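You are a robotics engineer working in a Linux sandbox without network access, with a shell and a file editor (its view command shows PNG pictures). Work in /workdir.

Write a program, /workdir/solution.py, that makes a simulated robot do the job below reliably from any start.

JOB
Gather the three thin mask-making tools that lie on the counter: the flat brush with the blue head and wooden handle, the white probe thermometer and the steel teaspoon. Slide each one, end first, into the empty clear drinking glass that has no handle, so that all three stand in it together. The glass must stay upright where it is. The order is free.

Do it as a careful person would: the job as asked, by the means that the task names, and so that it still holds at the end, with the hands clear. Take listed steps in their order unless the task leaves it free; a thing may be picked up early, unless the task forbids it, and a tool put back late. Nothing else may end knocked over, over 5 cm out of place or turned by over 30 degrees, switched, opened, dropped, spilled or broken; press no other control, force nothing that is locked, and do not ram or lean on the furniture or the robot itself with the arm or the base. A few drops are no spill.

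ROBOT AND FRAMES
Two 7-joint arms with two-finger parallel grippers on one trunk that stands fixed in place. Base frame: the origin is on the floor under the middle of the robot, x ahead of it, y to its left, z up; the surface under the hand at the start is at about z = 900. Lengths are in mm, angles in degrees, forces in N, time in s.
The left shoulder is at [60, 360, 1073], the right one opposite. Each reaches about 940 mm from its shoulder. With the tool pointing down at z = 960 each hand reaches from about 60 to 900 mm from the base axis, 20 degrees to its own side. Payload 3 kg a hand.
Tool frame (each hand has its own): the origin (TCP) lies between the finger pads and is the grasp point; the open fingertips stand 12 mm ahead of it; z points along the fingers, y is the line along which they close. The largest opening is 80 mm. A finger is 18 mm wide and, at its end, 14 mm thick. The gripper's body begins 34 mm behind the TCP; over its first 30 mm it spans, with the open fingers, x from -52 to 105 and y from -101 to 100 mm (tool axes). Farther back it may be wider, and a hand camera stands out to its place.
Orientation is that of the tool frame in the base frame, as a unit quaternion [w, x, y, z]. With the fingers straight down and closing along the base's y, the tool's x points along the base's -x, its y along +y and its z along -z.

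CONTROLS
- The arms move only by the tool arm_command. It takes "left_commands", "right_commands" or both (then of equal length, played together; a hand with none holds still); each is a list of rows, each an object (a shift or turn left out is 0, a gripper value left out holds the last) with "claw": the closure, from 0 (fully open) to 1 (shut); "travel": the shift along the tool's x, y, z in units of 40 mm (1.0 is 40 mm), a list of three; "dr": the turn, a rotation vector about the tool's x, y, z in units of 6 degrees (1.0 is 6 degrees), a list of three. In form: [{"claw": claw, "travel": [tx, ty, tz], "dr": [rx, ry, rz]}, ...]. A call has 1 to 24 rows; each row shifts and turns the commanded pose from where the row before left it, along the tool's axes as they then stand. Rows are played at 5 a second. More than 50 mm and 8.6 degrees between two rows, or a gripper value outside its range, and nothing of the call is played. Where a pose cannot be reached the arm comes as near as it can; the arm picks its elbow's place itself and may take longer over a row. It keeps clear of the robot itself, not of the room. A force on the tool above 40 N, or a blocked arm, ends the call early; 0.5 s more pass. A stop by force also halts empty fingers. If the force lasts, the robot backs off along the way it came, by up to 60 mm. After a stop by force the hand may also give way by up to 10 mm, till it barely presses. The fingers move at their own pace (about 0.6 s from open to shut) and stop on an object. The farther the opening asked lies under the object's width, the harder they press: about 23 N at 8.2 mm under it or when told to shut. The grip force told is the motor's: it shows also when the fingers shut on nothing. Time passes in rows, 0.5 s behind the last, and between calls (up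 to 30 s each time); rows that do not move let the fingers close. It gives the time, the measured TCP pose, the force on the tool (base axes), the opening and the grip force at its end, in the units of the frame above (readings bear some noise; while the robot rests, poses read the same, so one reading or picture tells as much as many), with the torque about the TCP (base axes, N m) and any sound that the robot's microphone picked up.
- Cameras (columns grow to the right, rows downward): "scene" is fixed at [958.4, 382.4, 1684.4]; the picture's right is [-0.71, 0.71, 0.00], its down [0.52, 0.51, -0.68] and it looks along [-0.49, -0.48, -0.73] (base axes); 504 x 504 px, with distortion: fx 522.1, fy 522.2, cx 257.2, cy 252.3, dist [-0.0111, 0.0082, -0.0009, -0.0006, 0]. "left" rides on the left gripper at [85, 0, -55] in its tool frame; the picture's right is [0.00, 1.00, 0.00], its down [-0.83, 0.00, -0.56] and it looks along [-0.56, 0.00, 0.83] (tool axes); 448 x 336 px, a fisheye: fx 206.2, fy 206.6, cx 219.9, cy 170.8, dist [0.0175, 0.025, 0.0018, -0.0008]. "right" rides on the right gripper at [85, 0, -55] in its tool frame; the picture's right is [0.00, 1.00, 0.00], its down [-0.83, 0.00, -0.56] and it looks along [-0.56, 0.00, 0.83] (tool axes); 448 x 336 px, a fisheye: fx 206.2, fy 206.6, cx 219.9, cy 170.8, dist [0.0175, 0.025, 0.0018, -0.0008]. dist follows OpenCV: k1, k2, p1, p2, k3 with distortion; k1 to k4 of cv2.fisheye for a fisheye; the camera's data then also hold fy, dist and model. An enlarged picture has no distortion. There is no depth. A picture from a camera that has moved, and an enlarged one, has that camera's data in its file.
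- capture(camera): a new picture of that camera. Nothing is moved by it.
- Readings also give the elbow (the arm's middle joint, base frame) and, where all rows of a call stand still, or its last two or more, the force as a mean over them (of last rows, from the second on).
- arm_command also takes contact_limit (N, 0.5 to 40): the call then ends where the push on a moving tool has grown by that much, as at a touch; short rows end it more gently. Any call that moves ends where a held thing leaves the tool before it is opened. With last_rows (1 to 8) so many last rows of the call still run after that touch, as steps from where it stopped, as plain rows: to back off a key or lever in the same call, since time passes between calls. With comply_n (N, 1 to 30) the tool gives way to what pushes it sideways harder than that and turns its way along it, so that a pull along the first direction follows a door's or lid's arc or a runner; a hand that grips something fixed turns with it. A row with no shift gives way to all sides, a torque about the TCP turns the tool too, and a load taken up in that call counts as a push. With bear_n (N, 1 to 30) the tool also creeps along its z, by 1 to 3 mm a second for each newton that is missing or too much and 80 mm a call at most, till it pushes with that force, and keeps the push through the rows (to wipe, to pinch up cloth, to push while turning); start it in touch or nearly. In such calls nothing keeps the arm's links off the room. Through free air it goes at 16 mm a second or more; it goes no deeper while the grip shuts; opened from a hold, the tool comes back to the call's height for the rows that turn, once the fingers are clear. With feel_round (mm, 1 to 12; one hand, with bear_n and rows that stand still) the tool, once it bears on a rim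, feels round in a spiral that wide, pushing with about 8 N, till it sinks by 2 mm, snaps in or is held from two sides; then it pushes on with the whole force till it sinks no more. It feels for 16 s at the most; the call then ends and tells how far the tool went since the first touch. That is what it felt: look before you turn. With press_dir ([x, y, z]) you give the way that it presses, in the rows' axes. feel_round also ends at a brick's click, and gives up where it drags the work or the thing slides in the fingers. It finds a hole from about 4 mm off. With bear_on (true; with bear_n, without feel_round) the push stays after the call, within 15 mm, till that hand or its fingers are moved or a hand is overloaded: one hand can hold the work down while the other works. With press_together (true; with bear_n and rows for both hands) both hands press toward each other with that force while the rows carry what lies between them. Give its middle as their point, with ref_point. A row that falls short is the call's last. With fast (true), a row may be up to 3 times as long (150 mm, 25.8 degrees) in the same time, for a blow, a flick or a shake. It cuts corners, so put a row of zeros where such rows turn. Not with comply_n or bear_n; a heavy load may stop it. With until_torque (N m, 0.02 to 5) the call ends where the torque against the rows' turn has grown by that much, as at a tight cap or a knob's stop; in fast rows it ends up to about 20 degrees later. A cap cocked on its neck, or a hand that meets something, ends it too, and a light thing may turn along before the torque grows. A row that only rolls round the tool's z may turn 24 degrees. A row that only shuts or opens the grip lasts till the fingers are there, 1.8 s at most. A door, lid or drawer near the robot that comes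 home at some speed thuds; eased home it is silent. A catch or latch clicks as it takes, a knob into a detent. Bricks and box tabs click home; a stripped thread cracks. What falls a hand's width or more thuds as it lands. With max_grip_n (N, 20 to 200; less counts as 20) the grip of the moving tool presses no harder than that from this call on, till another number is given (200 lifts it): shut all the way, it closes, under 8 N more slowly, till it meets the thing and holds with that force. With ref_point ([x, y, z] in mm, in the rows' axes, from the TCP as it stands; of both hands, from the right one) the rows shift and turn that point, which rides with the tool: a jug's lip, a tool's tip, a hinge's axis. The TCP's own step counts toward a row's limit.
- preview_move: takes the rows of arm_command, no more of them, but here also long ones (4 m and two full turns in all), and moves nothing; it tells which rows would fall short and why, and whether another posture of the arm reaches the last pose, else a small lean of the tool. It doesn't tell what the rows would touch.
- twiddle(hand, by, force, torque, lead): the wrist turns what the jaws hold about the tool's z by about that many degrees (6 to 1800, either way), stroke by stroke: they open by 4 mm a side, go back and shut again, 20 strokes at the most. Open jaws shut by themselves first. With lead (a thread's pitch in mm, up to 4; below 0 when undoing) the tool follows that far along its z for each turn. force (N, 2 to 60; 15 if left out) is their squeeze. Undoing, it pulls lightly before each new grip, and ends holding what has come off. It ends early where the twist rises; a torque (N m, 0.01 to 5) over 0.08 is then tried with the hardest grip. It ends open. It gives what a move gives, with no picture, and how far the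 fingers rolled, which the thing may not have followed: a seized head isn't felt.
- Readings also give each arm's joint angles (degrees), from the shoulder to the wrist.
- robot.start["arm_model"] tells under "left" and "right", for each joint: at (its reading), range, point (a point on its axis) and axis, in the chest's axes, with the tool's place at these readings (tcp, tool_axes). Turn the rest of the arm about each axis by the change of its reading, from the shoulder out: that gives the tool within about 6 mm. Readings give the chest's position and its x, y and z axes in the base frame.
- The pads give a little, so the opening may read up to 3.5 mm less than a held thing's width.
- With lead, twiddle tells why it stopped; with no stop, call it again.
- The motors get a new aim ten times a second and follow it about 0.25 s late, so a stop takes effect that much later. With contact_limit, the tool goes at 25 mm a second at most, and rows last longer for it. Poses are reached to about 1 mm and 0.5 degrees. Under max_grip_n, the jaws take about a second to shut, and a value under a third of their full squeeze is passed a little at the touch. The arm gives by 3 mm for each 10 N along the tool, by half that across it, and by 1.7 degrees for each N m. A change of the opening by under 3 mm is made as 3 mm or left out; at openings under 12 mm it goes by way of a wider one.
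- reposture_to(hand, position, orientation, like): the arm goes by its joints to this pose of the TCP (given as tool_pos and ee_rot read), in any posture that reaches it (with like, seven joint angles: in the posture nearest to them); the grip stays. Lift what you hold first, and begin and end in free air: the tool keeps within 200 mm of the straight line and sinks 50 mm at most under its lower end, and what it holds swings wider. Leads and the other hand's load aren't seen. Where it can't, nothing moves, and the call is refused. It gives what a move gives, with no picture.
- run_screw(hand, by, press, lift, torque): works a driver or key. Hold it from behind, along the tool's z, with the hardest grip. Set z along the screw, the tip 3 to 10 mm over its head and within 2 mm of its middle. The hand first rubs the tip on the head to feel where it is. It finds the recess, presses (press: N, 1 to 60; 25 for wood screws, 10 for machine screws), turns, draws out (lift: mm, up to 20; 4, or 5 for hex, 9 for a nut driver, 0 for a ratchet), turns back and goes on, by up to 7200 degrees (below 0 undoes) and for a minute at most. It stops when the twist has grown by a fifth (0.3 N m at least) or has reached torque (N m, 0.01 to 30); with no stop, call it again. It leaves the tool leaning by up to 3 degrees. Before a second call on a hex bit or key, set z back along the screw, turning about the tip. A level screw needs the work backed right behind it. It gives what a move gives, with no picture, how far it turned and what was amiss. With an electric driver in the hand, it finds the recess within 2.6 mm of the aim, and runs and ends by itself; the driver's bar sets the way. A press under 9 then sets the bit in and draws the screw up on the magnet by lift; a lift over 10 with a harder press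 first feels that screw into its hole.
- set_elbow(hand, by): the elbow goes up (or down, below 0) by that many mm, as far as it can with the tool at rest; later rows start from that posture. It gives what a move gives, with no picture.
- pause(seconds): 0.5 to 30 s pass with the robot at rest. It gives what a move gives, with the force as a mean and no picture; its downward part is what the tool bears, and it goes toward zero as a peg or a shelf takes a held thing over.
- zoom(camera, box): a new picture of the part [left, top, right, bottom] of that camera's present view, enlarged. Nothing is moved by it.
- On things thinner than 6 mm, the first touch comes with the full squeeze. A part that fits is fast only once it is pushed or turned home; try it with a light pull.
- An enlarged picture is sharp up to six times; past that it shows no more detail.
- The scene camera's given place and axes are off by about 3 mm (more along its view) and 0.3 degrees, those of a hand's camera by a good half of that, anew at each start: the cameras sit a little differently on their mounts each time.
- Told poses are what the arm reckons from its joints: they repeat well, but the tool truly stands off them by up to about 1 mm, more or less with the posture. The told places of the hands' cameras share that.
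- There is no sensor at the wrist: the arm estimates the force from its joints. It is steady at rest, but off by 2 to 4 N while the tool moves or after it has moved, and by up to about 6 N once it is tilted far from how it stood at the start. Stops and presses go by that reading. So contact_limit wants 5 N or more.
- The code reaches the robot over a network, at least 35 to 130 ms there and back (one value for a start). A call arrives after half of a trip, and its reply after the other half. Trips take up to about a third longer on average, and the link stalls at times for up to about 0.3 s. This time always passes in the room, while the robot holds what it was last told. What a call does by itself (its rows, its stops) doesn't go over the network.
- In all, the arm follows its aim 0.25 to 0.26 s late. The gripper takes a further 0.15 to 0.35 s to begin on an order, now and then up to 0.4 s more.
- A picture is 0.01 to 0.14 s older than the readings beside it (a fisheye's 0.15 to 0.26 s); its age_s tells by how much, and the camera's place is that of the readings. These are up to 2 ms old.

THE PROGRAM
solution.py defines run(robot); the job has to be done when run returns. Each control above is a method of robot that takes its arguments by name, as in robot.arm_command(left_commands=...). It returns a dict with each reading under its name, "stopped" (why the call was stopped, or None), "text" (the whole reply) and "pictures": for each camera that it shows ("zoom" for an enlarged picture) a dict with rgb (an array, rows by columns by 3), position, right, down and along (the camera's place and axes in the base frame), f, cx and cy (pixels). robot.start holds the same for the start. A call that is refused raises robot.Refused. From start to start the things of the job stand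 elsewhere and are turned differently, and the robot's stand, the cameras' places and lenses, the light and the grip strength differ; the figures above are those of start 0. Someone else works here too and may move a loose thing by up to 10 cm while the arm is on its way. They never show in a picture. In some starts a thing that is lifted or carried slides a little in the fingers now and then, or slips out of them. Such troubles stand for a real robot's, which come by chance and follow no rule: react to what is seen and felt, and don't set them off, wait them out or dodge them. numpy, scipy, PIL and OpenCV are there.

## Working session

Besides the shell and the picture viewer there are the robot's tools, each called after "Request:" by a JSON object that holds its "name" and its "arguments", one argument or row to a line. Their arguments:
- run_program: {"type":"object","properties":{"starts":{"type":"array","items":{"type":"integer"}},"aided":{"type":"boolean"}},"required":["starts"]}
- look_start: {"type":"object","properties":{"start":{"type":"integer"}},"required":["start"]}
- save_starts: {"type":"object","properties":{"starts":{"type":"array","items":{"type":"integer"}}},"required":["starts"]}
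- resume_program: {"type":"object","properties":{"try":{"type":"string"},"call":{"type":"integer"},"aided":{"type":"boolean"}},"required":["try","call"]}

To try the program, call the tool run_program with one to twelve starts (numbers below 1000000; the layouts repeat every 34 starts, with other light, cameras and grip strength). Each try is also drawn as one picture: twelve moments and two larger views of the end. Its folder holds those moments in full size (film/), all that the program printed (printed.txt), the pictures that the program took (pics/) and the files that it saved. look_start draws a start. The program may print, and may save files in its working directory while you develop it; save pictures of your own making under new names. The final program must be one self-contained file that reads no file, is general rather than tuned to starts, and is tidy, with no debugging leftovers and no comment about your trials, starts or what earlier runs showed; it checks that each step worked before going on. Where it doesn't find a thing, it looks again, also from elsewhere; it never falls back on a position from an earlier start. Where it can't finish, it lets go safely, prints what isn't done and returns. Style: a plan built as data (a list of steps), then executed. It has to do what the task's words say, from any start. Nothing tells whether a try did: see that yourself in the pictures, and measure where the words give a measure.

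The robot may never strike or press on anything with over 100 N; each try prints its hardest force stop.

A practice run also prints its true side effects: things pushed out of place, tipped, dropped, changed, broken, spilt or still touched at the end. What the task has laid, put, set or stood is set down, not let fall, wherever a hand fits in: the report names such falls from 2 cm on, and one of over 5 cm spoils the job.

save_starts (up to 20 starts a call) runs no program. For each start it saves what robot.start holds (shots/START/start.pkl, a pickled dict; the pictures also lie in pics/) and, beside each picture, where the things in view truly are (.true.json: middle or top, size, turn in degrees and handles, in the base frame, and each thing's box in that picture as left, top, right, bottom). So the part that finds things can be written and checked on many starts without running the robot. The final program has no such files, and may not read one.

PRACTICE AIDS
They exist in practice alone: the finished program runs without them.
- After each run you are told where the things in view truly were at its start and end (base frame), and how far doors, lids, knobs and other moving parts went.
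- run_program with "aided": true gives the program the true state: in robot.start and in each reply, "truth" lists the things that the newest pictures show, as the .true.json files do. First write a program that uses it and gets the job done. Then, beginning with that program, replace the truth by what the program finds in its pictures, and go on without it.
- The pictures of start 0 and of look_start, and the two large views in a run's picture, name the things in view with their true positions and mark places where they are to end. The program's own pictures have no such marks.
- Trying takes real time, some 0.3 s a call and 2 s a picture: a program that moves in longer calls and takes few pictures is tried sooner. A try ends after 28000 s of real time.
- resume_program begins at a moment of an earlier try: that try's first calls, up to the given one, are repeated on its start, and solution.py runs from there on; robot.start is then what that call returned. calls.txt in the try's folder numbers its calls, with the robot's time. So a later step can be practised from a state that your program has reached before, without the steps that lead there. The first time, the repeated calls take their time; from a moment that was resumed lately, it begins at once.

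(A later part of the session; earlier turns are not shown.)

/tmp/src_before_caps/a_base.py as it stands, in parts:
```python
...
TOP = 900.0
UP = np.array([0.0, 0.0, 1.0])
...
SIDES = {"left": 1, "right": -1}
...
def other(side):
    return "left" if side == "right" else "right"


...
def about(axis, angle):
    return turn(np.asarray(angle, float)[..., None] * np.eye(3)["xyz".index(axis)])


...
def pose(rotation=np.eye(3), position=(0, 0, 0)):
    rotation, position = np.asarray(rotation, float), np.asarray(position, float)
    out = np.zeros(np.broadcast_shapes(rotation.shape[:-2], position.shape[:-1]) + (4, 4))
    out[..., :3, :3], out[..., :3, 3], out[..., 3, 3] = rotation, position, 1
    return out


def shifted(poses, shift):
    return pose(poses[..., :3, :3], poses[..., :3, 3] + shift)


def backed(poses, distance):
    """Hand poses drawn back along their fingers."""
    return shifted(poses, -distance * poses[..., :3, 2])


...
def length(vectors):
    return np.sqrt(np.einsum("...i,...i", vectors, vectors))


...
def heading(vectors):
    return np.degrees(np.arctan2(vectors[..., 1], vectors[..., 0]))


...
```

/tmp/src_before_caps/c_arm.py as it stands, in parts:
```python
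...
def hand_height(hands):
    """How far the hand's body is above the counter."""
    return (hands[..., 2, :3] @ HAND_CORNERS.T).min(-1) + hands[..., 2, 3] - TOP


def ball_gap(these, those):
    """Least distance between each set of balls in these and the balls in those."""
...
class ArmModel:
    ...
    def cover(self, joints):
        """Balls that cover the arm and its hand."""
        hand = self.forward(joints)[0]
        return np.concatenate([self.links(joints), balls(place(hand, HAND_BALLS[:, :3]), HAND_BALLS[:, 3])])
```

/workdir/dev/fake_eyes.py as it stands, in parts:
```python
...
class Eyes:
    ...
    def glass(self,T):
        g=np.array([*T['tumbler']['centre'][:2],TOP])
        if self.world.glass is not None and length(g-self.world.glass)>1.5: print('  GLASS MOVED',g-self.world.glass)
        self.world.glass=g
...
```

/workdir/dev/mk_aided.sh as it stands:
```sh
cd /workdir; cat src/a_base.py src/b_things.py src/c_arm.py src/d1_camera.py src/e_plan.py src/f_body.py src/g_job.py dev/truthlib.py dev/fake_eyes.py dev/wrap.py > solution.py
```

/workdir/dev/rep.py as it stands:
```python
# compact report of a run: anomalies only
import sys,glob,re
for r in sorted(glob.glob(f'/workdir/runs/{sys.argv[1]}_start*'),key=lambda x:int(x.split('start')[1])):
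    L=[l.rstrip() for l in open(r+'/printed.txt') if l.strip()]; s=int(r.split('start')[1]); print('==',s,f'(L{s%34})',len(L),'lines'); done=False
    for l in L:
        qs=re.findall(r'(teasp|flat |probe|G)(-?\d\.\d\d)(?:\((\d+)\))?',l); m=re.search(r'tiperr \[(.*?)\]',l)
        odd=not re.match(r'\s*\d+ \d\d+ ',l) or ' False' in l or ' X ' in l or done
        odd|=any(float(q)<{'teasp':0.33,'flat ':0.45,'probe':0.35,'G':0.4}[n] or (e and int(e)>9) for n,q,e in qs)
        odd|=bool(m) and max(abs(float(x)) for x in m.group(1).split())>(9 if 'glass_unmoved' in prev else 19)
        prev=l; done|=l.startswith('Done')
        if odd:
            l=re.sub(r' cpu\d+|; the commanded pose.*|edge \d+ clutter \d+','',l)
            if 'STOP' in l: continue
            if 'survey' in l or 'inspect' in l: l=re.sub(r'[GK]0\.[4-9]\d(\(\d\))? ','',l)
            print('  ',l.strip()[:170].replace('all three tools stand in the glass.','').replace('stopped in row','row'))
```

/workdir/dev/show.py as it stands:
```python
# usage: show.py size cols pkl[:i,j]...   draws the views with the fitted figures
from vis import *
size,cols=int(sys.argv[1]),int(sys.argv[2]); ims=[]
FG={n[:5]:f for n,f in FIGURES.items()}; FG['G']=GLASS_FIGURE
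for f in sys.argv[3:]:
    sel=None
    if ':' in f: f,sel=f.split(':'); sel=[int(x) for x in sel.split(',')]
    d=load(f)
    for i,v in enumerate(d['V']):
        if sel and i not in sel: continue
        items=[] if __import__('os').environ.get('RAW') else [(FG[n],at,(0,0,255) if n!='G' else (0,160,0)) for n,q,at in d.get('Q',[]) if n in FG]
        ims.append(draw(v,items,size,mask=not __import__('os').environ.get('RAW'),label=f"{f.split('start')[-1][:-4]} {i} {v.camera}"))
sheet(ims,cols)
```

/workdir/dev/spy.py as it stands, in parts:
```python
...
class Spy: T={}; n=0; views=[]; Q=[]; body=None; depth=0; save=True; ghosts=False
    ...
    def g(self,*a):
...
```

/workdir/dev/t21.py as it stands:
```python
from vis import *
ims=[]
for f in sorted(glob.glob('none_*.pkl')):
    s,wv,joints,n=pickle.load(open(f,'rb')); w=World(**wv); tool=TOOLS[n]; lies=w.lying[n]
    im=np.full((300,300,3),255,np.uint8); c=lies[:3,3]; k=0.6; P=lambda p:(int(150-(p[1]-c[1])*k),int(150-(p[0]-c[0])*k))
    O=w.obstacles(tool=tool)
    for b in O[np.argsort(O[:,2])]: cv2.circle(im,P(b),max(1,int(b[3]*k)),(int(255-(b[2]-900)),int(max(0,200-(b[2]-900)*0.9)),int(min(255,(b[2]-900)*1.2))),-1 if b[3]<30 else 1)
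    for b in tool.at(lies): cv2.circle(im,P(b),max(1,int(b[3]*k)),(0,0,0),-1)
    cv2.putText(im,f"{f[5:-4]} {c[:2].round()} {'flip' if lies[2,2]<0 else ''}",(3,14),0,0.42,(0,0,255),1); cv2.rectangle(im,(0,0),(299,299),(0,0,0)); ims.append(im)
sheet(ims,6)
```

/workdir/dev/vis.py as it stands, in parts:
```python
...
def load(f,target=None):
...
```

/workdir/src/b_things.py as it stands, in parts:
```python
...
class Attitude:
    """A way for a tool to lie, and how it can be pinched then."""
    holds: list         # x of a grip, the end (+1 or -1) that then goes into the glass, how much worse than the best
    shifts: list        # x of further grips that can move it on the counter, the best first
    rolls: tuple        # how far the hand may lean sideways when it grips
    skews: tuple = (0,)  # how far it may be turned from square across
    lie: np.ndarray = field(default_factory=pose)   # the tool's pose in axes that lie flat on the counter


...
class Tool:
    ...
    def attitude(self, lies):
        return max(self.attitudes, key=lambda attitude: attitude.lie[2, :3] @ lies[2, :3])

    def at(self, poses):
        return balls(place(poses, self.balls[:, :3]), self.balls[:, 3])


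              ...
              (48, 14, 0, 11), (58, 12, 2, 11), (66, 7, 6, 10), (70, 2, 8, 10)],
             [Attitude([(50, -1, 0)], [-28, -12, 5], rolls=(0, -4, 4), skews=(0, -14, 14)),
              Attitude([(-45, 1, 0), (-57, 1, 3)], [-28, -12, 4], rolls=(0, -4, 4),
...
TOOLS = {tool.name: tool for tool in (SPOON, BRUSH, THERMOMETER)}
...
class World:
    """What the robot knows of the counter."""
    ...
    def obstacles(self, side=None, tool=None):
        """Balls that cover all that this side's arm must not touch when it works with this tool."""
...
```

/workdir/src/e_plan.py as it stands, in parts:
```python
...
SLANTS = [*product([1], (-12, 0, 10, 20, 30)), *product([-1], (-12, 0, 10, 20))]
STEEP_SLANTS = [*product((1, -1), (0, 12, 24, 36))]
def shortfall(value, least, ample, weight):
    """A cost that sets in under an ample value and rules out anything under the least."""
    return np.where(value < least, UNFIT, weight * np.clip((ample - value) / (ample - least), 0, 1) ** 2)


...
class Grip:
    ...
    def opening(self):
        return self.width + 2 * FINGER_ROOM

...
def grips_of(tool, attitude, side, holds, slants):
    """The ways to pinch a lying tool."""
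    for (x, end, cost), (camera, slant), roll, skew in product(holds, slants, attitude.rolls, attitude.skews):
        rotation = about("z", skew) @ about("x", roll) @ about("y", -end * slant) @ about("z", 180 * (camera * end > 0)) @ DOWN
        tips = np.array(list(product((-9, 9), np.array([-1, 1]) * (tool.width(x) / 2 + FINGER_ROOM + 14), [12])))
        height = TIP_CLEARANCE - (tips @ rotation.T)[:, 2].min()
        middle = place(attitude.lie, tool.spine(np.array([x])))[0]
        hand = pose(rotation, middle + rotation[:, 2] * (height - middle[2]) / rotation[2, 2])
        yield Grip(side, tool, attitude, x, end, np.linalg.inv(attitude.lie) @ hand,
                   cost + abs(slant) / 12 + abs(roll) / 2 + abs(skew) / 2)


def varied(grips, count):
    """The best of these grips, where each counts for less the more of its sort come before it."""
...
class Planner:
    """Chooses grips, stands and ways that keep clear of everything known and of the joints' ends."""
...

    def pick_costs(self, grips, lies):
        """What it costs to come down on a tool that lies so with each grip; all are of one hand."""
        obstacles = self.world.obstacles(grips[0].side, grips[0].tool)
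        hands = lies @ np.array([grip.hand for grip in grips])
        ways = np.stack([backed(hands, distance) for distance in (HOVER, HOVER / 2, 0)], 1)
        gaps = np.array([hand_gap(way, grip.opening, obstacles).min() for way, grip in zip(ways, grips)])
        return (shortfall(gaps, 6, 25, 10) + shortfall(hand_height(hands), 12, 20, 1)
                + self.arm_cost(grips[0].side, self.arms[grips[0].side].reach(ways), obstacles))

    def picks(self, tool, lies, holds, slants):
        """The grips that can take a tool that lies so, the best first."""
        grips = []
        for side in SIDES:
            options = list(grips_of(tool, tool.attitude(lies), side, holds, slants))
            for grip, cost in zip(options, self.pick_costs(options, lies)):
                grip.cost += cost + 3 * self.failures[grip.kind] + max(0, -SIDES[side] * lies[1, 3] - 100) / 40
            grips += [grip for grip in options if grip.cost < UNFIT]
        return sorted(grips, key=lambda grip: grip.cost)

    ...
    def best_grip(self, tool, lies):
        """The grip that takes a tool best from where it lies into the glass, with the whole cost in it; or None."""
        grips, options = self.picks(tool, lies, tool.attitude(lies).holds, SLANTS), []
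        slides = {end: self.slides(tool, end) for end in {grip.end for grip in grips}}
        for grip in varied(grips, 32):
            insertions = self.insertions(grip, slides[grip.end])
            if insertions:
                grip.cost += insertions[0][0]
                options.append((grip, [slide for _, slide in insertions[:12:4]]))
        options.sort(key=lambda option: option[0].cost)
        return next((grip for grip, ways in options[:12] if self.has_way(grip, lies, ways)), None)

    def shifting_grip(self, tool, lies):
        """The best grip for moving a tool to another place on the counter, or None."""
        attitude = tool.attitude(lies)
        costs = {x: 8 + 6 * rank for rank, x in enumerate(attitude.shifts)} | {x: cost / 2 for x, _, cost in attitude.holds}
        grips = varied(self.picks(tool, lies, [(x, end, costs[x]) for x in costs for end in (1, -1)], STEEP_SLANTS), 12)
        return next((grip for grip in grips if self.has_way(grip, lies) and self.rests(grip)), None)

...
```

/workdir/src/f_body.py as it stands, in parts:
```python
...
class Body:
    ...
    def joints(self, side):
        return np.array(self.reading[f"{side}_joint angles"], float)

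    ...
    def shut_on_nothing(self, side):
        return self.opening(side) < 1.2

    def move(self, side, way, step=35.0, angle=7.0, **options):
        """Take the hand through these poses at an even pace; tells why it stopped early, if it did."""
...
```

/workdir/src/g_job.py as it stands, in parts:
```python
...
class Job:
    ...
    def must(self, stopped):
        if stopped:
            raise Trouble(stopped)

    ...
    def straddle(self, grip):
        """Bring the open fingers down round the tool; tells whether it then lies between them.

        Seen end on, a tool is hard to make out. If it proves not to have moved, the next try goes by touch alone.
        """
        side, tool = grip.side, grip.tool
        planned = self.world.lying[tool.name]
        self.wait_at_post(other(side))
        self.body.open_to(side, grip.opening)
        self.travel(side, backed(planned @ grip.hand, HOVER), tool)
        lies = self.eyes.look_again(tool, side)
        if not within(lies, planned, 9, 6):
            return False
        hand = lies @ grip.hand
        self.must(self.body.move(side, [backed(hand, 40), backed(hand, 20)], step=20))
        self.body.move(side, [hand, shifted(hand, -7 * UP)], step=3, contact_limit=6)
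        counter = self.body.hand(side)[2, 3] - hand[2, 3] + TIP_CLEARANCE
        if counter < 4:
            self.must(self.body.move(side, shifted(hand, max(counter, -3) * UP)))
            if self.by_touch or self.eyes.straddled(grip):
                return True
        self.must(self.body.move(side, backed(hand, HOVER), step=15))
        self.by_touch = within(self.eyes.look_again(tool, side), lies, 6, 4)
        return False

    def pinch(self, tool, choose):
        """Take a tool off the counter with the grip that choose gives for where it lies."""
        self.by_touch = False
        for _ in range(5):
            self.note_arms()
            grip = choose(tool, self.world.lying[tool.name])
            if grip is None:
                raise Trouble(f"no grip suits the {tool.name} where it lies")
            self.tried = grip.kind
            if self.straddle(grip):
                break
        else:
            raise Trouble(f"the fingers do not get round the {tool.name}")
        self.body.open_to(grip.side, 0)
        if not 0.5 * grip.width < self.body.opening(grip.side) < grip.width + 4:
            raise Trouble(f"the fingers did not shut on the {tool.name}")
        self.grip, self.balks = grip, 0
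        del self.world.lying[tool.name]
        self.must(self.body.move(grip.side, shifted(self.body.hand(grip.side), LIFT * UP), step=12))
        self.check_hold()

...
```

```bash
cd /workdir; python3 dev/rep.py 021; cat runs/021*/touch.txt | grep -v "None z" | cut -c1-170 | head -40
```

```text
== 59 (L25) 34 lines
   Trouble: row 6 (right hand): the held thing left the tool
   Trouble: row 4 (right hand): the held thing left the tool
   Done: 
== 60 (L26) 32 lines
   Trouble: row 4 (left hand): the held thing left the tool
   316 20 straddled True probe0.30(9)
   Trouble: the probe thermometer was held up on its way into the glass
   352 24 look_at_held True probe0.34(7) r x=-80 end=1 cam=-1 slant=0 r w23 tipmoved 2 tiperr [-2. -1.  7.]
   Done: 
== 61 (L27) 23 lines
   Done: 
== 62 (L28) 69 lines
   Trouble: row 8 (left hand): the held thing left the tool
   Trouble: row 22 (right hand): the held thing left the tool
   Trouble: the fingers did not shut on the teaspoon
   286 14 survey True flat 0.72(3) probe0.45(3) teasp0.26(525) teasp0.27(524) teasp0.27(525) glass(2) lying 2 standing 0
   349 15 inspect_glass  teasp0.23(75) glass(3) lying 2 standing 0
   357 16 survey True teasp0.30(7) teasp0.25(525) teasp0.24(525) glass(2) lying 2 standing 0
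   396 17 inspect_glass  teasp0.24(75) glass(3) lying 2 standing 0
   405 18 survey True teasp0.27(524) teasp0.27(526) teasp0.31(4) glass(3) lying 3 standing 0
   Trouble: row 4 (right hand): the held thing left the tool
   506 22 survey True flat 0.70(3) probe0.46(3) teasp0.27(522) teasp0.25(524) teasp0.26(525) glass(3) lying 2 standing 0
   561 23 inspect_glass  teasp0.22(75) glass(3) lying 2 standing 0
   569 24 survey True teasp0.30(7) glass(3) lying 3 standing 0
   Trouble: no grip suits the teaspoon where it lies
   729 38 survey True teasp0.27(523) teasp0.26(526) teasp0.27(525) glass(3) lying 0 standing 2
   781 39 inspect_glass  flat 0.64(3) probe0.54(3) teasp0.23(66) glass(2) lying 0 standing 2
   792 40 survey True teasp0.24(521) teasp0.25(522) teasp0.21(510) glass(2) lying 0 standing 2
   828 41 inspect_glass  flat 0.65(3) probe0.54(4) teasp0.22(66) glass(3) lying 0 standing 2
   840 42 survey True teasp0.27(523) teasp0.26(523) teasp0.26(519) glass(3) lying 0 standing 2
   893 43 inspect_glass  flat 0.64(4) probe0.54(4) teasp0.22(68) glass(3) lying 0 standing 2
   Trouble: the glass or a tool is not to be seen
   908 44 survey True teasp0.26(525) teasp0.26(525) teasp0.26(526) glass(3) lying 0 standing 2
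   952 45 inspect_glass  flat 0.65(3) probe0.54(3) teasp0.24(66) glass(2) lying 0 standing 2
   965 46 survey True teasp0.24(522) teasp0.25(526) teasp0.22(532) glass(2) lying 0 standing 2
   1010 47 inspect_glass  flat 0.65(3) probe0.54(4) teasp0.22(60) glass(3) lying 0 standing 2
   1023 48 survey True teasp0.27(522) teasp0.27(524) teasp0.25(519) glass(2) lying 0 standing 2
   1073 49 inspect_glass  flat 0.64(3) probe0.56(3) teasp0.24(65) glass(3) lying 0 standing 2
   Trouble: the glass or a tool is not to be seen
   1089 50 survey True teasp0.28(525) teasp0.27(524) teasp0.27(525) glass(3) lying 0 standing 2
   1137 51 inspect_glass  flat 0.64(3) probe0.56(4) teasp0.24(66) glass(3) lying 0 standing 2
   1148 52 survey True teasp0.24(524) teasp0.24(524) teasp0.22(517) glass(2) lying 0 standing 2
   1199 53 inspect_glass  flat 0.65(3) probe0.55(3) teasp0.21(61) glass(2) lying 0 standing 2
   1214 54 survey True teasp0.27(526) teasp0.26(523) teasp0.26(518) glass(3) lying 0 standing 2
   1260 55 inspect_glass  flat 0.64(4) probe0.55(4) teasp0.22(66) glass(3) lying 0 standing 2
   Trouble: the glass or a tool is not to be seen
   1269 56 inspect_glass  flat 0.65(4) probe0.54(3) teasp0.22(66) glass(3) lying 0 standing 2
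   Not seen to stand in the glass: teaspoon
== 63 (L29) 21 lines
   75 03 straddled True teasp0.32(1)
   154 12 look_at_held True flat 0.65(5) r x=53 end=-1 cam=-1 slant=22  w35 tipmoved 3 tiperr [-1. 12. 13.]
   247 19 inspect_glass  flat 0.53(2) probe0.56(2) teasp0.35(10) glass(2) lying 0 standing 3
   Done: 
== 64 (L30) 21 lines
   79 04 look_at_held True teasp0.48(17) r x=50 end=-1 cam=1 slant=12 r w27 tipmoved 33 tiperr [-11.  -2.  30.]
   156 12 look_at_held True flat 0.64(7) l x=53 end=-1 cam=1 slant=11 r w35 tipmoved 11 tiperr [ 4.  3. 18.]
   Done: 
98 left teasp z 1059.3 planned 1019.2 F [2.0, 1.0, 2.5] None
102 left teasp z 1013.9 planned 1019.2 F [2.6, 0.6, 5.2] None
336 left flat  z 1096.5 planned 1057.9 F [2.3, 1.1, 1.2] None
340 left flat  z 1063.7 planned 1057.9 F [4.7, 2.8, -0.5] stopped in row 15 (left hand): the force on the tool changed by as much as was asked; the commanded pose now lie
403 right probe z 1104.8 planned 1066.3 F [-3.1, -1.0, -1.0] None
407 right probe z 1065.2 planned 1066.3 F [-1.4, 0.5, 0.5] stopped in row 18 (right hand): the force on the tool changed by as much as was asked; the commanded pose now l
217 left teasp z 1058.1 planned 1017.0 F [2.0, -1.6, 2.8] None
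221 left teasp z 1012.0 planned 1017.0 F [2.9, -1.1, 4.8] None
280 right flat  z 1118.5 planned 1085.5 F [0.3, 0.1, -0.7] None
284 right flat  z 1084.9 planned 1085.5 F [-0.5, -0.7, -0.4] stopped in row 16 (right hand): the force on the tool changed by as much as was asked; the commanded pose now
342 right probe z 1114.4 planned 1074.6 F [-0.6, 3.4, 1.3] None
345 right probe z 1087.4 planned 1074.6 F [0.9, 1.3, -0.3] stopped in row 13 (right hand): the force on the tool changed by as much as was asked; the commanded pose now l
381 right probe z 1119.0 planned 1081.3 F [0.8, 0.4, -0.6] None
386 right probe z 1083.5 planned 1081.3 F [0.8, -0.8, 0.6] stopped in row 18 (right hand): the force on the tool changed by as much as was asked; the commanded pose now l
127 left teasp z 1063.6 planned 1024.9 F [-4.5, -4.1, 2.8] None
132 left teasp z 1021.8 planned 1024.9 F [-2.6, -2.6, 3.1] stopped in row 16 (left hand): the force on the tool changed by as much as was asked; the commanded pose now li
196 right flat  z 1098.4 planned 1060.5 F [-0.4, -2.0, 1.7] None
200 right flat  z 1057.3 planned 1060.5 F [0.4, -0.9, 5.2] None
263 right probe z 1101.2 planned 1063.1 F [0.2, -2.0, 2.5] None
268 right probe z 1061.4 planned 1063.1 F [0.8, -3.6, 3.9] stopped in row 17 (right hand): the force on the tool changed by as much as was asked; the commanded pose now l
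644 right flat  z 1090.6 planned 1049.1 F [4.7, 0.4, 1.1] None
648 right flat  z 1051.1 planned 1049.1 F [3.6, 1.2, 3.1] stopped in row 18 (right hand): the force on the tool changed by as much as was asked; the commanded pose now li
702 right probe z 1130.1 planned 1092.2 F [2.0, 1.5, 3.7] None
706 right probe z 1091.8 planned 1092.2 F [2.4, 1.0, 2.8] stopped in row 18 (right hand): the force on the tool changed by as much as was asked; the commanded pose now li
100 left teasp z 1057.2 planned 1019.4 F [-0.2, -0.1, -1.3] None
104 left teasp z 1015.9 planned 1019.4 F [0.4, 0.1, 1.2] stopped in row 16 (left hand): the force on the tool changed by as much as was asked; the commanded pose now lies
167 right flat  z 1105.7 planned 1070.2 F [-0.9, -0.8, -2.5] None
171 right flat  z 1068.1 planned 1070.2 F [0.1, -1.3, -1.9] stopped in row 17 (right hand): the force on the tool changed by as much as was asked; the commanded pose now 
234 right probe z 1102.5 planned 1065.4 F [-2.0, 0.0, -2.1] None
238 right probe z 1064.6 planned 1065.4 F [-1.8, 0.2, -0.8] stopped in row 17 (right hand): the force on the tool changed by as much as was asked; the commanded pose now 
98 right teasp z 1061.3 planned 1023.2 F [-1.2, -0.9, 0.0] None
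102 right teasp z 1018.3 planned 1023.2 F [1.1, 0.3, 0.9] None
170 left flat  z 1102.4 planned 1065.0 F [0.6, -1.3, -0.5] None
174 left flat  z 1061.7 planned 1065.0 F [1.2, 0.6, 3.0] None
232 right probe z 1088.7 planned 1043.4 F [2.1, -2.5, -0.9] None
236 right probe z 1044.9 planned 1043.4 F [2.2, -1.7, 1.2] stopped in row 19 (right hand): the force on the tool changed by as much as was asked; the commanded pose now l
```

```bash
cd /workdir; grep -v '^$' runs/021_start62/printed.txt | cut -c1-170 | sed -n 1,36p | sed 's/; the commanded pose is now the measured one//; s/ cpu.*//'; cat runs/021_start62/touch.txt | cut -c1-130 | head -6
```

```text
    5 00 survey True G0.73(3) G0.62(3) G0.71(3) K0.68 K0.48 flat 0.67(2) probe0.48(3) teasp0.43(1) glass(2) lying 3 standing 0 edge 584 clutter 692
   50 01 inspect_glass  G0.75(2) G0.71(1) G0.76(7) glass(3) lying 3 standing 0
   75 02 look_again  teasp0.52(1) 
   81 03 straddled True teasp0.40(1) 
   84 04 look_at_held True teasp0.40(3) l x=50 end=-1 cam=-1 slant=10  w27 tipmoved 2 tiperr [ 2. -0.  1.]
   90   STOP stopped in row 8 (left hand): the held thing left the tool 0.0 80.0
Trouble: stopped in row 8 (left hand): the held thing left the tool
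  101 05 survey True G0.73(3) G0.63(2) G0.72(4) K0.70 K0.53 flat 0.69(3) probe0.49(3) teasp0.45(2) glass(3) lying 3 standing 0 edge 584 clutter 673
  148 06 inspect_glass  G0.75(3) G0.71(1) G0.79(7) glass(3) lying 3 standing 0
  177 07 look_again  teasp0.49(4) 
  183 08 straddled True teasp0.42(4) 
  186 09 look_at_held True teasp0.43(2) r x=50 end=-1 cam=1 slant=-1 r w27 tipmoved 2 tiperr [-1.  1.  1.]
  195   STOP stopped in row 22 (right hand): the held thing left the tool 79.6 0.0
Trouble: stopped in row 22 (right hand): the held thing left the tool
  208 10 survey True G0.73(2) G0.66(3) G0.72(4) K0.70 K0.57 flat 0.71(3) probe0.47(3) teasp0.43(4) glass(3) lying 3 standing 0 edge 584 clutter 678
  253 11 inspect_glass  G0.77(3) G0.69(2) G0.74(6) glass(2) lying 3 standing 0
  263 12 look_again  teasp0.46(2) 
  269 13 straddled True teasp0.42(1) 
Trouble: the fingers did not shut on the teaspoon
  286 14 survey True G0.70(3) G0.65(2) G0.71(4) K0.70 K0.58 flat 0.72(3) probe0.45(3) teasp0.26(525) teasp0.27(524) teasp0.27(525) glass(2) lying 2 standing 0 edge 584 cl
  349 15 inspect_glass  G0.76(2) G0.69(1) G0.74(7) teasp0.23(75) glass(3) lying 2 standing 0
  357 16 survey True G0.71(3) G0.65(3) G0.69(4) K0.57 K0.60 teasp0.30(7) teasp0.25(525) teasp0.24(525) glass(2) lying 2 standing 0 edge 584 clutter 631
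  396 17 inspect_glass  G0.76(3) G0.70(1) G0.74(6) teasp0.24(75) glass(3) lying 2 standing 0
  405 18 survey True G0.71(3) G0.67(3) G0.71(4) K0.70 K0.57 teasp0.27(524) teasp0.27(526) teasp0.31(4) glass(3) lying 3 standing 0 edge 584 clutter 704
  452 19 inspect_glass  G0.73(2) G0.69(1) G0.74(7) glass(3) lying 3 standing 0
  481 20 look_again  flat 0.70(1) 
  487 21 straddled True flat 0.61(2) 
  491   STOP stopped in row 4 (right hand): the held thing left the tool 80.0 25.3
Trouble: stopped in row 4 (right hand): the held thing left the tool
  506 22 survey True G0.71(3) G0.68(2) G0.72(4) K0.70 K0.58 flat 0.70(3) probe0.46(3) teasp0.27(522) teasp0.25(524) teasp0.26(525) glass(3) lying 2 standing 0 edge 584 cl
  561 23 inspect_glass  G0.76(3) G0.68(1) G0.75(7) teasp0.22(75) glass(3) lying 2 standing 0
  569 24 survey True G0.70(3) G0.65(3) G0.68(5) K0.57 K0.59 teasp0.30(7) glass(3) lying 3 standing 0 edge 584 clutter 619
  589 25 inspect_glass  G0.76(3) G0.69(2) G0.76(7) glass(2) lying 3 standing 0
  607 26 look_again  flat 0.71(1) 
  612 27 straddled True flat 0.63(1) 
  616 28 look_at_held True flat 0.67(2) r x=53 end=-1 cam=-1 slant=-11 w35 tipmoved 4 tiperr [-2.  2.  1.]
80 left None z 913.3 planned 0.0 F [0.4, 0.2, 0.0] stopped in row 9 (left hand): the force on the tool changed by as much as was a
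182 right None z 912.6 planned 0.0 F [2.8, 0.8, 2.8] stopped in row 10 (right hand): the force on the tool changed by as much as w
268 left None z 914.8 planned 0.0 F [0.1, 0.8, 1.0] stopped in row 9 (left hand): the force on the tool changed by as much as was 
486 right None z 914.2 planned 0.0 F [2.6, 1.7, 1.4] stopped in row 10 (right hand): the force on the tool changed by as much as w
611 right None z 914.0 planned 0.0 F [3.8, 0.5, 3.1] stopped in row 10 (right hand): the force on the tool changed by as much as w
644 right flat  z 1090.6 planned 1049.1 F [4.7, 0.4, 1.1] None
```

View /workdir/runs/021_start62/film.png

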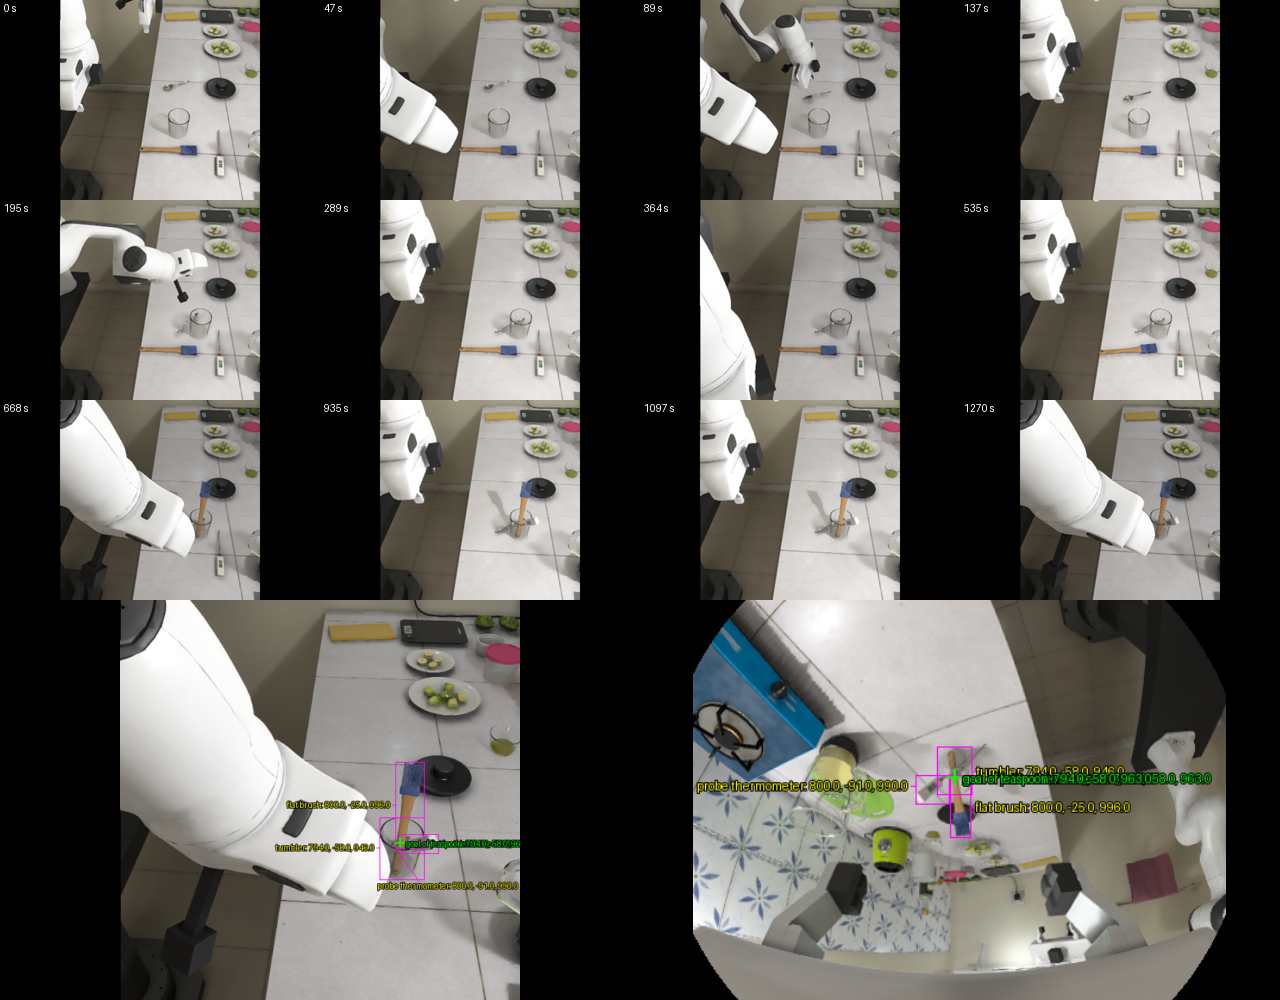

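```bash
cd /workdir/dev; export OMP_NUM_THREADS=1; R=../runs/021_start62; python3 - <<'E'
from vis import *
for n in ('10_survey','12_look_again','13_straddled','14_survey','16_survey','24_survey'):
    d=pickle.load(open(f'../runs/021_start62/log{n}.pkl','rb')); t=d['truth']['teaspoon']; L=d['after']['lying'].get('teaspoon')
    print(n,len(d['views']),t['centre'],t['yaw'],t['tilt'],t['foot_top_z'],d['truth']['tumbler']['centre'],L is not None and (L[:3,3].round(),heading(L[:3,0]).round(),L[2,2].round()),d['grip'] and d['grip'][:3])
E
awk '$2>262 && $2<280' $R/calls.txt | tr '\n' ';'; RAW=1 python3 show.py 440 3 $R/log12_look_again.pkl $R/log13_straddled.pkl $R/log10_survey.pkl:18,19,20  $R/log15_inspect_glass.pkl:0,1,2 $R/log14_survey.pkl:11
```

```text
10_survey 21 [754.0, -25.0, 907.0] 48.0 13 [897.0, 918.0] [794.0, -57.0, 946.0] (array([750., -25., 900.]), np.float64(48.0), np.float64(1.0)) None
12_look_again 1 [754.0, -25.0, 907.0] 48.0 13 [897.0, 918.0] [794.0, -57.0, 946.0] (array([753., -27., 900.]), np.float64(48.0), np.float64(1.0)) None
13_straddled 1 [754.0, -25.0, 907.0] 48.0 13 [897.0, 918.0] [794.0, -57.0, 946.0] (array([753., -27., 900.]), np.float64(48.0), np.float64(1.0)) ('left', -28, 1)
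14_survey 27 [762.0, -33.0, 910.0] 26.0 84 [890.0, 931.0] [794.0, -58.0, 946.0] False None
16_survey 21 [762.0, -33.0, 910.0] 26.0 84 [890.0, 931.0] [794.0, -58.0, 946.0] False None
24_survey 15 [762.0, -33.0, 910.0] 26.0 84 [890.0, 931.0] [794.0, -58.0, 946.0] (array([755., -34., 900.]), np.float64(30.0), np.float64(1.0)) None
121 263.0 s arm_command;122 263.1 s zoom;123 265.3 s arm_command;124 267.9 s arm_command;125 268.8 s arm_command;126 268.9 s zoom;127 270.8 s arm_command;128 272.4 s pause;129 274.4 s arm_command;130 276.3 s arm_command;
```

View /workdir/dev/v.png

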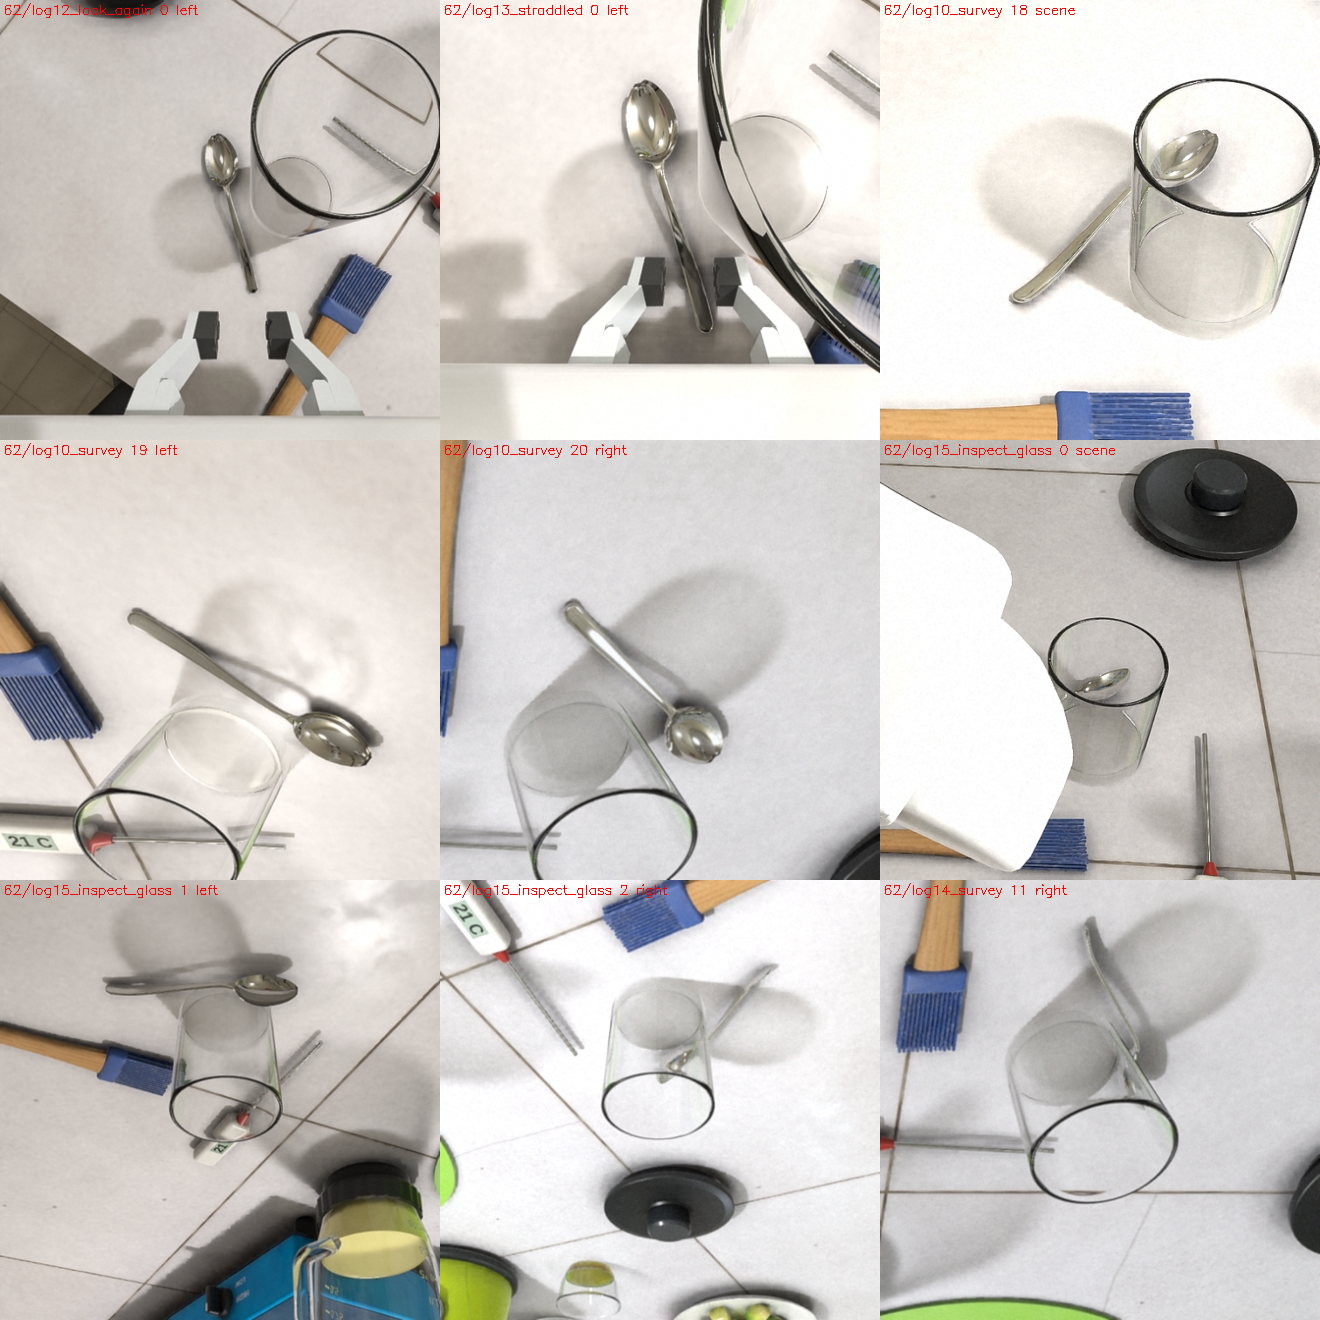

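```bash
cd /workdir; python3 - <<'E'
def sub(p,*pairs):
    s=open(p).read()
    for a,b in pairs:
        assert a in s,a
        s=s.replace(a,b)
    open(p,'w').write(s)
sub('src/b_things.py',("    skews: tuple = (0,)  # how far it may be turned from square across\n","    skews: dict = field(default_factory=dict)       # x of a round part: how far from square across it may be pinched\n"),
 ("skews=(0, -14, 14))","skews={50: (0, -14, 14, -26, 26)})"),
 ("    lie: np.ndarray = field(default_factory=pose)   # the","    lie: np.ndarray = field(default_factory=pose)   # the"))
sub('src/e_plan.py',('''    for (x, end, cost), (camera, slant), roll, skew in product(holds, slants, attitude.rolls, attitude.skews):
''','''    holds = [(*hold, skew) for hold in holds for skew in attitude.skews.get(hold[0], [0])]
    for (x, end, cost, skew), (camera, slant), roll in product(holds, slants, attitude.rolls):
'''))
E
cat > dev/t26.py <<'E'
# drops right beside the glass: is there a grip?   usage: seed count [patch]
from vis import *
np.set_printoptions(precision=0,suppress=True,linewidth=200)
if len(sys.argv)>3: exec(sys.argv[3])
rng=np.random.default_rng(int(sys.argv[1])); R={}
fs=sorted(glob.glob('/workdir/runs/01[5-9]_start*/log*_inspect_glass.pkl')+glob.glob('/workdir/runs/02[01]_start*/log*_inspect_glass.pkl'))
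fs=[f for f in fs if int(f.split('/log')[1][:2])<20]; none=[]
for i in range(int(sys.argv[2])):
    while True:
        f=fs[rng.integers(len(fs))]; d=pickle.load(open(f,'rb')); s=int(f.split('start')[1].split('/')[0])%34; w=World(**d['after'])
        if w.lying: break
    tool=[t for t in TOOLS.values() if t.name in w.lying][0]; P=Planner(pickle.load(open(f'/workdir/shots/{s}/start.pkl','rb')),w)
    for side in SIDES: w.idle_arm[other(side)]=P.arms[side].cover(d['joints'][side]); P.joints[side]=d['joints'][side]
    low=w.obstacles(tool=tool); low=low[low[:,2]-low[:,3]<TOP+20]
    while True:
        a,r=rng.uniform(0,6.283),rng.uniform(38,110); att=tool.attitudes[rng.integers(len(tool.attitudes))]
        lies=pose(about('z',rng.uniform(0,360)),w.glass+[r*np.cos(a),r*np.sin(a),0])@att.lie
        if r*np.cos(a)<50 and ball_gap(tool.at(lies)[None],low)[0]>0 and lies[0,3]>w.edge+20 and length(tool.at(lies)[:,:2]-w.glass[:2]).min()>37: break
    w.lying[tool.name]=lies; t0=time.process_time(); g=P.shifting_grip(tool,lies)
    R.setdefault(tool.name[:5]+('F' if lies[2,2]<0 else ''),Counter())[g and g.x]+=1
    if g is None: pickle.dump((s,vars(w),P.joints,tool.name),open(f'/workdir/dev/none_{sys.argv[1]}_{i}.pkl','wb'))
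for k,v in R.items(): print(k,dict(v))
print(round(time.process_time()),'s')
E
cd dev; rm none_*; export OMP_NUM_THREADS=1 OPENBLAS_NUM_THREADS=1; python3 t26.py 0 70 > o0.txt & python3 t26.py 1 70; wait; cat o0.txt; python3 t21.py
```

```text
probe {-80: 8, 30: 1, 55: 3, -60: 2, None: 1}
teasp {50: 7, -28: 6, None: 2}
flat  {53: 20, None: 2, -75: 5}
teaspF {-12: 1, -45: 4, 4: 2, -57: 4, None: 1, -28: 1}
94 s
flat  {53: 19, -75: 9, -50: 1}
teasp {50: 10, -28: 4, None: 1}
probe {55: 3, None: 1, -60: 3, -80: 8, 30: 1}
teaspF {-45: 4, -57: 2, None: 2, 4: 1, -12: 1}
103 s
```

View /workdir/dev/v.png

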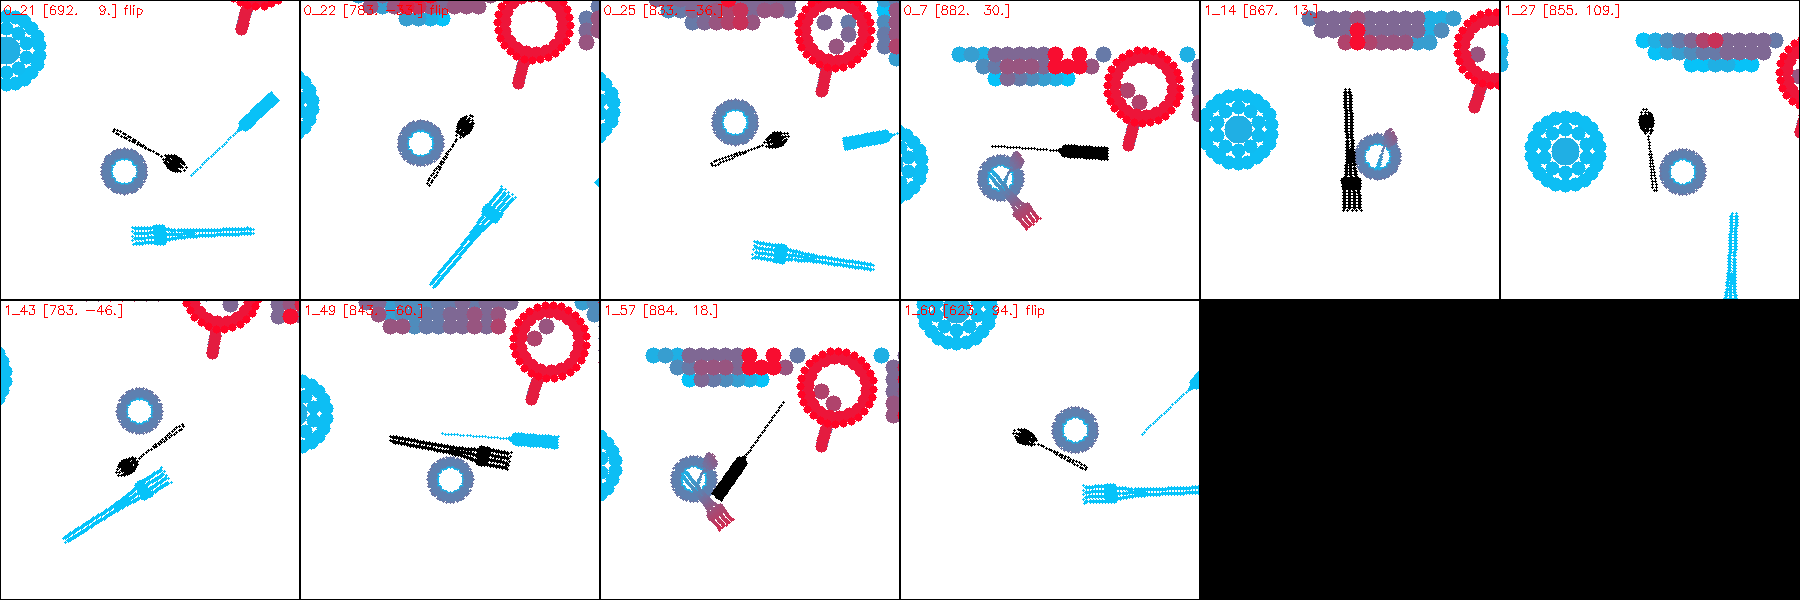

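```bash
cd /workdir; python3 - <<'E'
def sub(p,*pairs):
    s=open(p).read()
    for a,b in pairs:
        assert a in s,a
        s=s.replace(a,b)
    open(p,'w').write(s)
sub('src/e_plan.py',("def pick_costs(self, grips, lies):","def pick_costs(self, grips, lies, least_gap):"),
 ("        return (shortfall(gaps, 6, 25, 10) + shortfall(hand_height(hands), 12, 20, 1)","        return (shortfall(gaps, least_gap, 25, 10) + 4 * np.maximum(6 - gaps, 0) + shortfall(hand_height(hands), 12, 20, 1)"),
 ("def picks(self, tool, lies, holds, slants):","def picks(self, tool, lies, holds, slants, least_gap):"),
 ("self.pick_costs(options, lies))","self.pick_costs(options, lies, least_gap))"),
 (".holds, SLANTS), []",".holds, SLANTS, 6), []"),
 ('''        grips = varied(self.picks(tool, lies, [(x, end, costs[x]) for x in costs for end in (1, -1)], STEEP_SLANTS), 12)
''','''        holds = [(x, end, cost) for x, cost in costs.items() for end in (1, -1)]
        grips = varied(self.picks(tool, lies, holds, STEEP_SLANTS, 1), 12)
'''))
sub('src/g_job.py',('''        self.must(self.body.move(side, [backed(hand, 40), backed(hand, 20)], step=20))
        self.body.move(side, [hand, shifted(hand, -7 * UP)], step=3, contact_limit=6)
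''','''        if not self.body.move(side, [backed(hand, 50), backed(hand, 20)], step=5, contact_limit=10):
            self.body.move(side, [hand, shifted(hand, -7 * UP)], step=3, contact_limit=6)
'''),
('''        if not 0.5 * grip.width < self.body.opening(grip.side) < grip.width + 4:
''','''        if self.body.shut_on_nothing(grip.side) or not -12 < self.body.opening(grip.side) - grip.width < 4:
'''))
E
awk '$2>76 && $2<104' runs/021_start64/calls.txt | tr '\n' ';'; cat > solution.py <<'E'
def run(robot):
    robot.arm_command(right_commands=[{"claw": 0.3}])
    robot.pause(seconds=2)
    robot.arm_command(right_commands=[{"travel": [0, 0, -0.5]}] * 5)
E
cd dev; rm none_*; export OMP_NUM_THREADS=1 OPENBLAS_NUM_THREADS=1; python3 t26.py 0 70 > o0.txt & python3 t26.py 1 70; wait; cat o0.txt
```

```text
37 77.4 s arm_command;38 78.7 s arm_command;39 78.8 s zoom;40 79.2 s zoom;41 79.5 s zoom;42 86.7 s arm_command;43 86.8 s zoom;44 87.2 s zoom;45 87.9 s zoom;46 88.3 s zoom;47 88.6 s zoom;48 92.4 s arm_command;49 97.8 s arm_command;50 101.5 s arm_command;51 102.6 s pause;52 103.8 s arm_command;probe {-80: 8, 55: 4, -60: 2, None: 1}
teasp {50: 8, -28: 6, None: 1}
flat  {53: 21, -75: 5, None: 1}
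teaspF {-12: 2, -45: 4, 4: 1, -57: 4, None: 1, -28: 1}
88 s
flat  {53: 19, -75: 9, -50: 1}
teasp {50: 10, -28: 4, None: 1}
probe {55: 3, None: 1, -60: 3, -80: 8, 30: 1}
teaspF {-45: 4, -57: 2, None: 2, 4: 1, -12: 1}
90 s
```

Request:
{"name": "resume_program", "arguments": {
  "try": "021_start64",
  "call": 47
}}

```text
start 64: the program ran to its end; ended at 94 s after 3 calls; force stops 0; side effects: none; picture: runs/022_start64/film.png
truly, at the start (base frame, mm): flat brush middle [661.0, -117.0, 906.0], turned 59.0 degrees; tumbler middle [857.0, -37.0, 946.0], turned -36.0 degrees; probe thermometer middle [638.0, -427.0, 907.0], turned -139.0 degrees; teaspoon middle [611.0, 97.0, 907.0], turned 87.0 degrees; blender lid middle [905.0, 200.0, 922.0], turned -90.0 degrees
truly, at the end (base frame, mm): flat brush middle [661.0, -117.0, 906.0], turned 59.0 degrees; tumbler middle [857.0, -37.0, 946.0], turned -36.0 degrees; probe thermometer middle [638.0, -427.0, 907.0], turned -139.0 degrees; teaspoon middle [861.0, -61.0, 971.0], turned -23.0 degrees; blender jug middle [1011.0, -217.0, 1011.0], turned -15.0 degrees; blender lid middle [905.0, 200.0, 922.0], turned -90.0 degrees
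truly, parts that move: left cupboard door turns from 0 (shut) to 108 (open) degrees: 0 at the start, 0 to 0 on the way, 0 at the end; inner ring knob turns from 0 (shut) to 150 (open) degrees: 0 at the start, 0 to 0 on the way, 0 at the end; blender speed dial turns from 0 (shut) to 100 (open) degrees: 0 at the start, 0 to 0 on the way, 0 at the end
```

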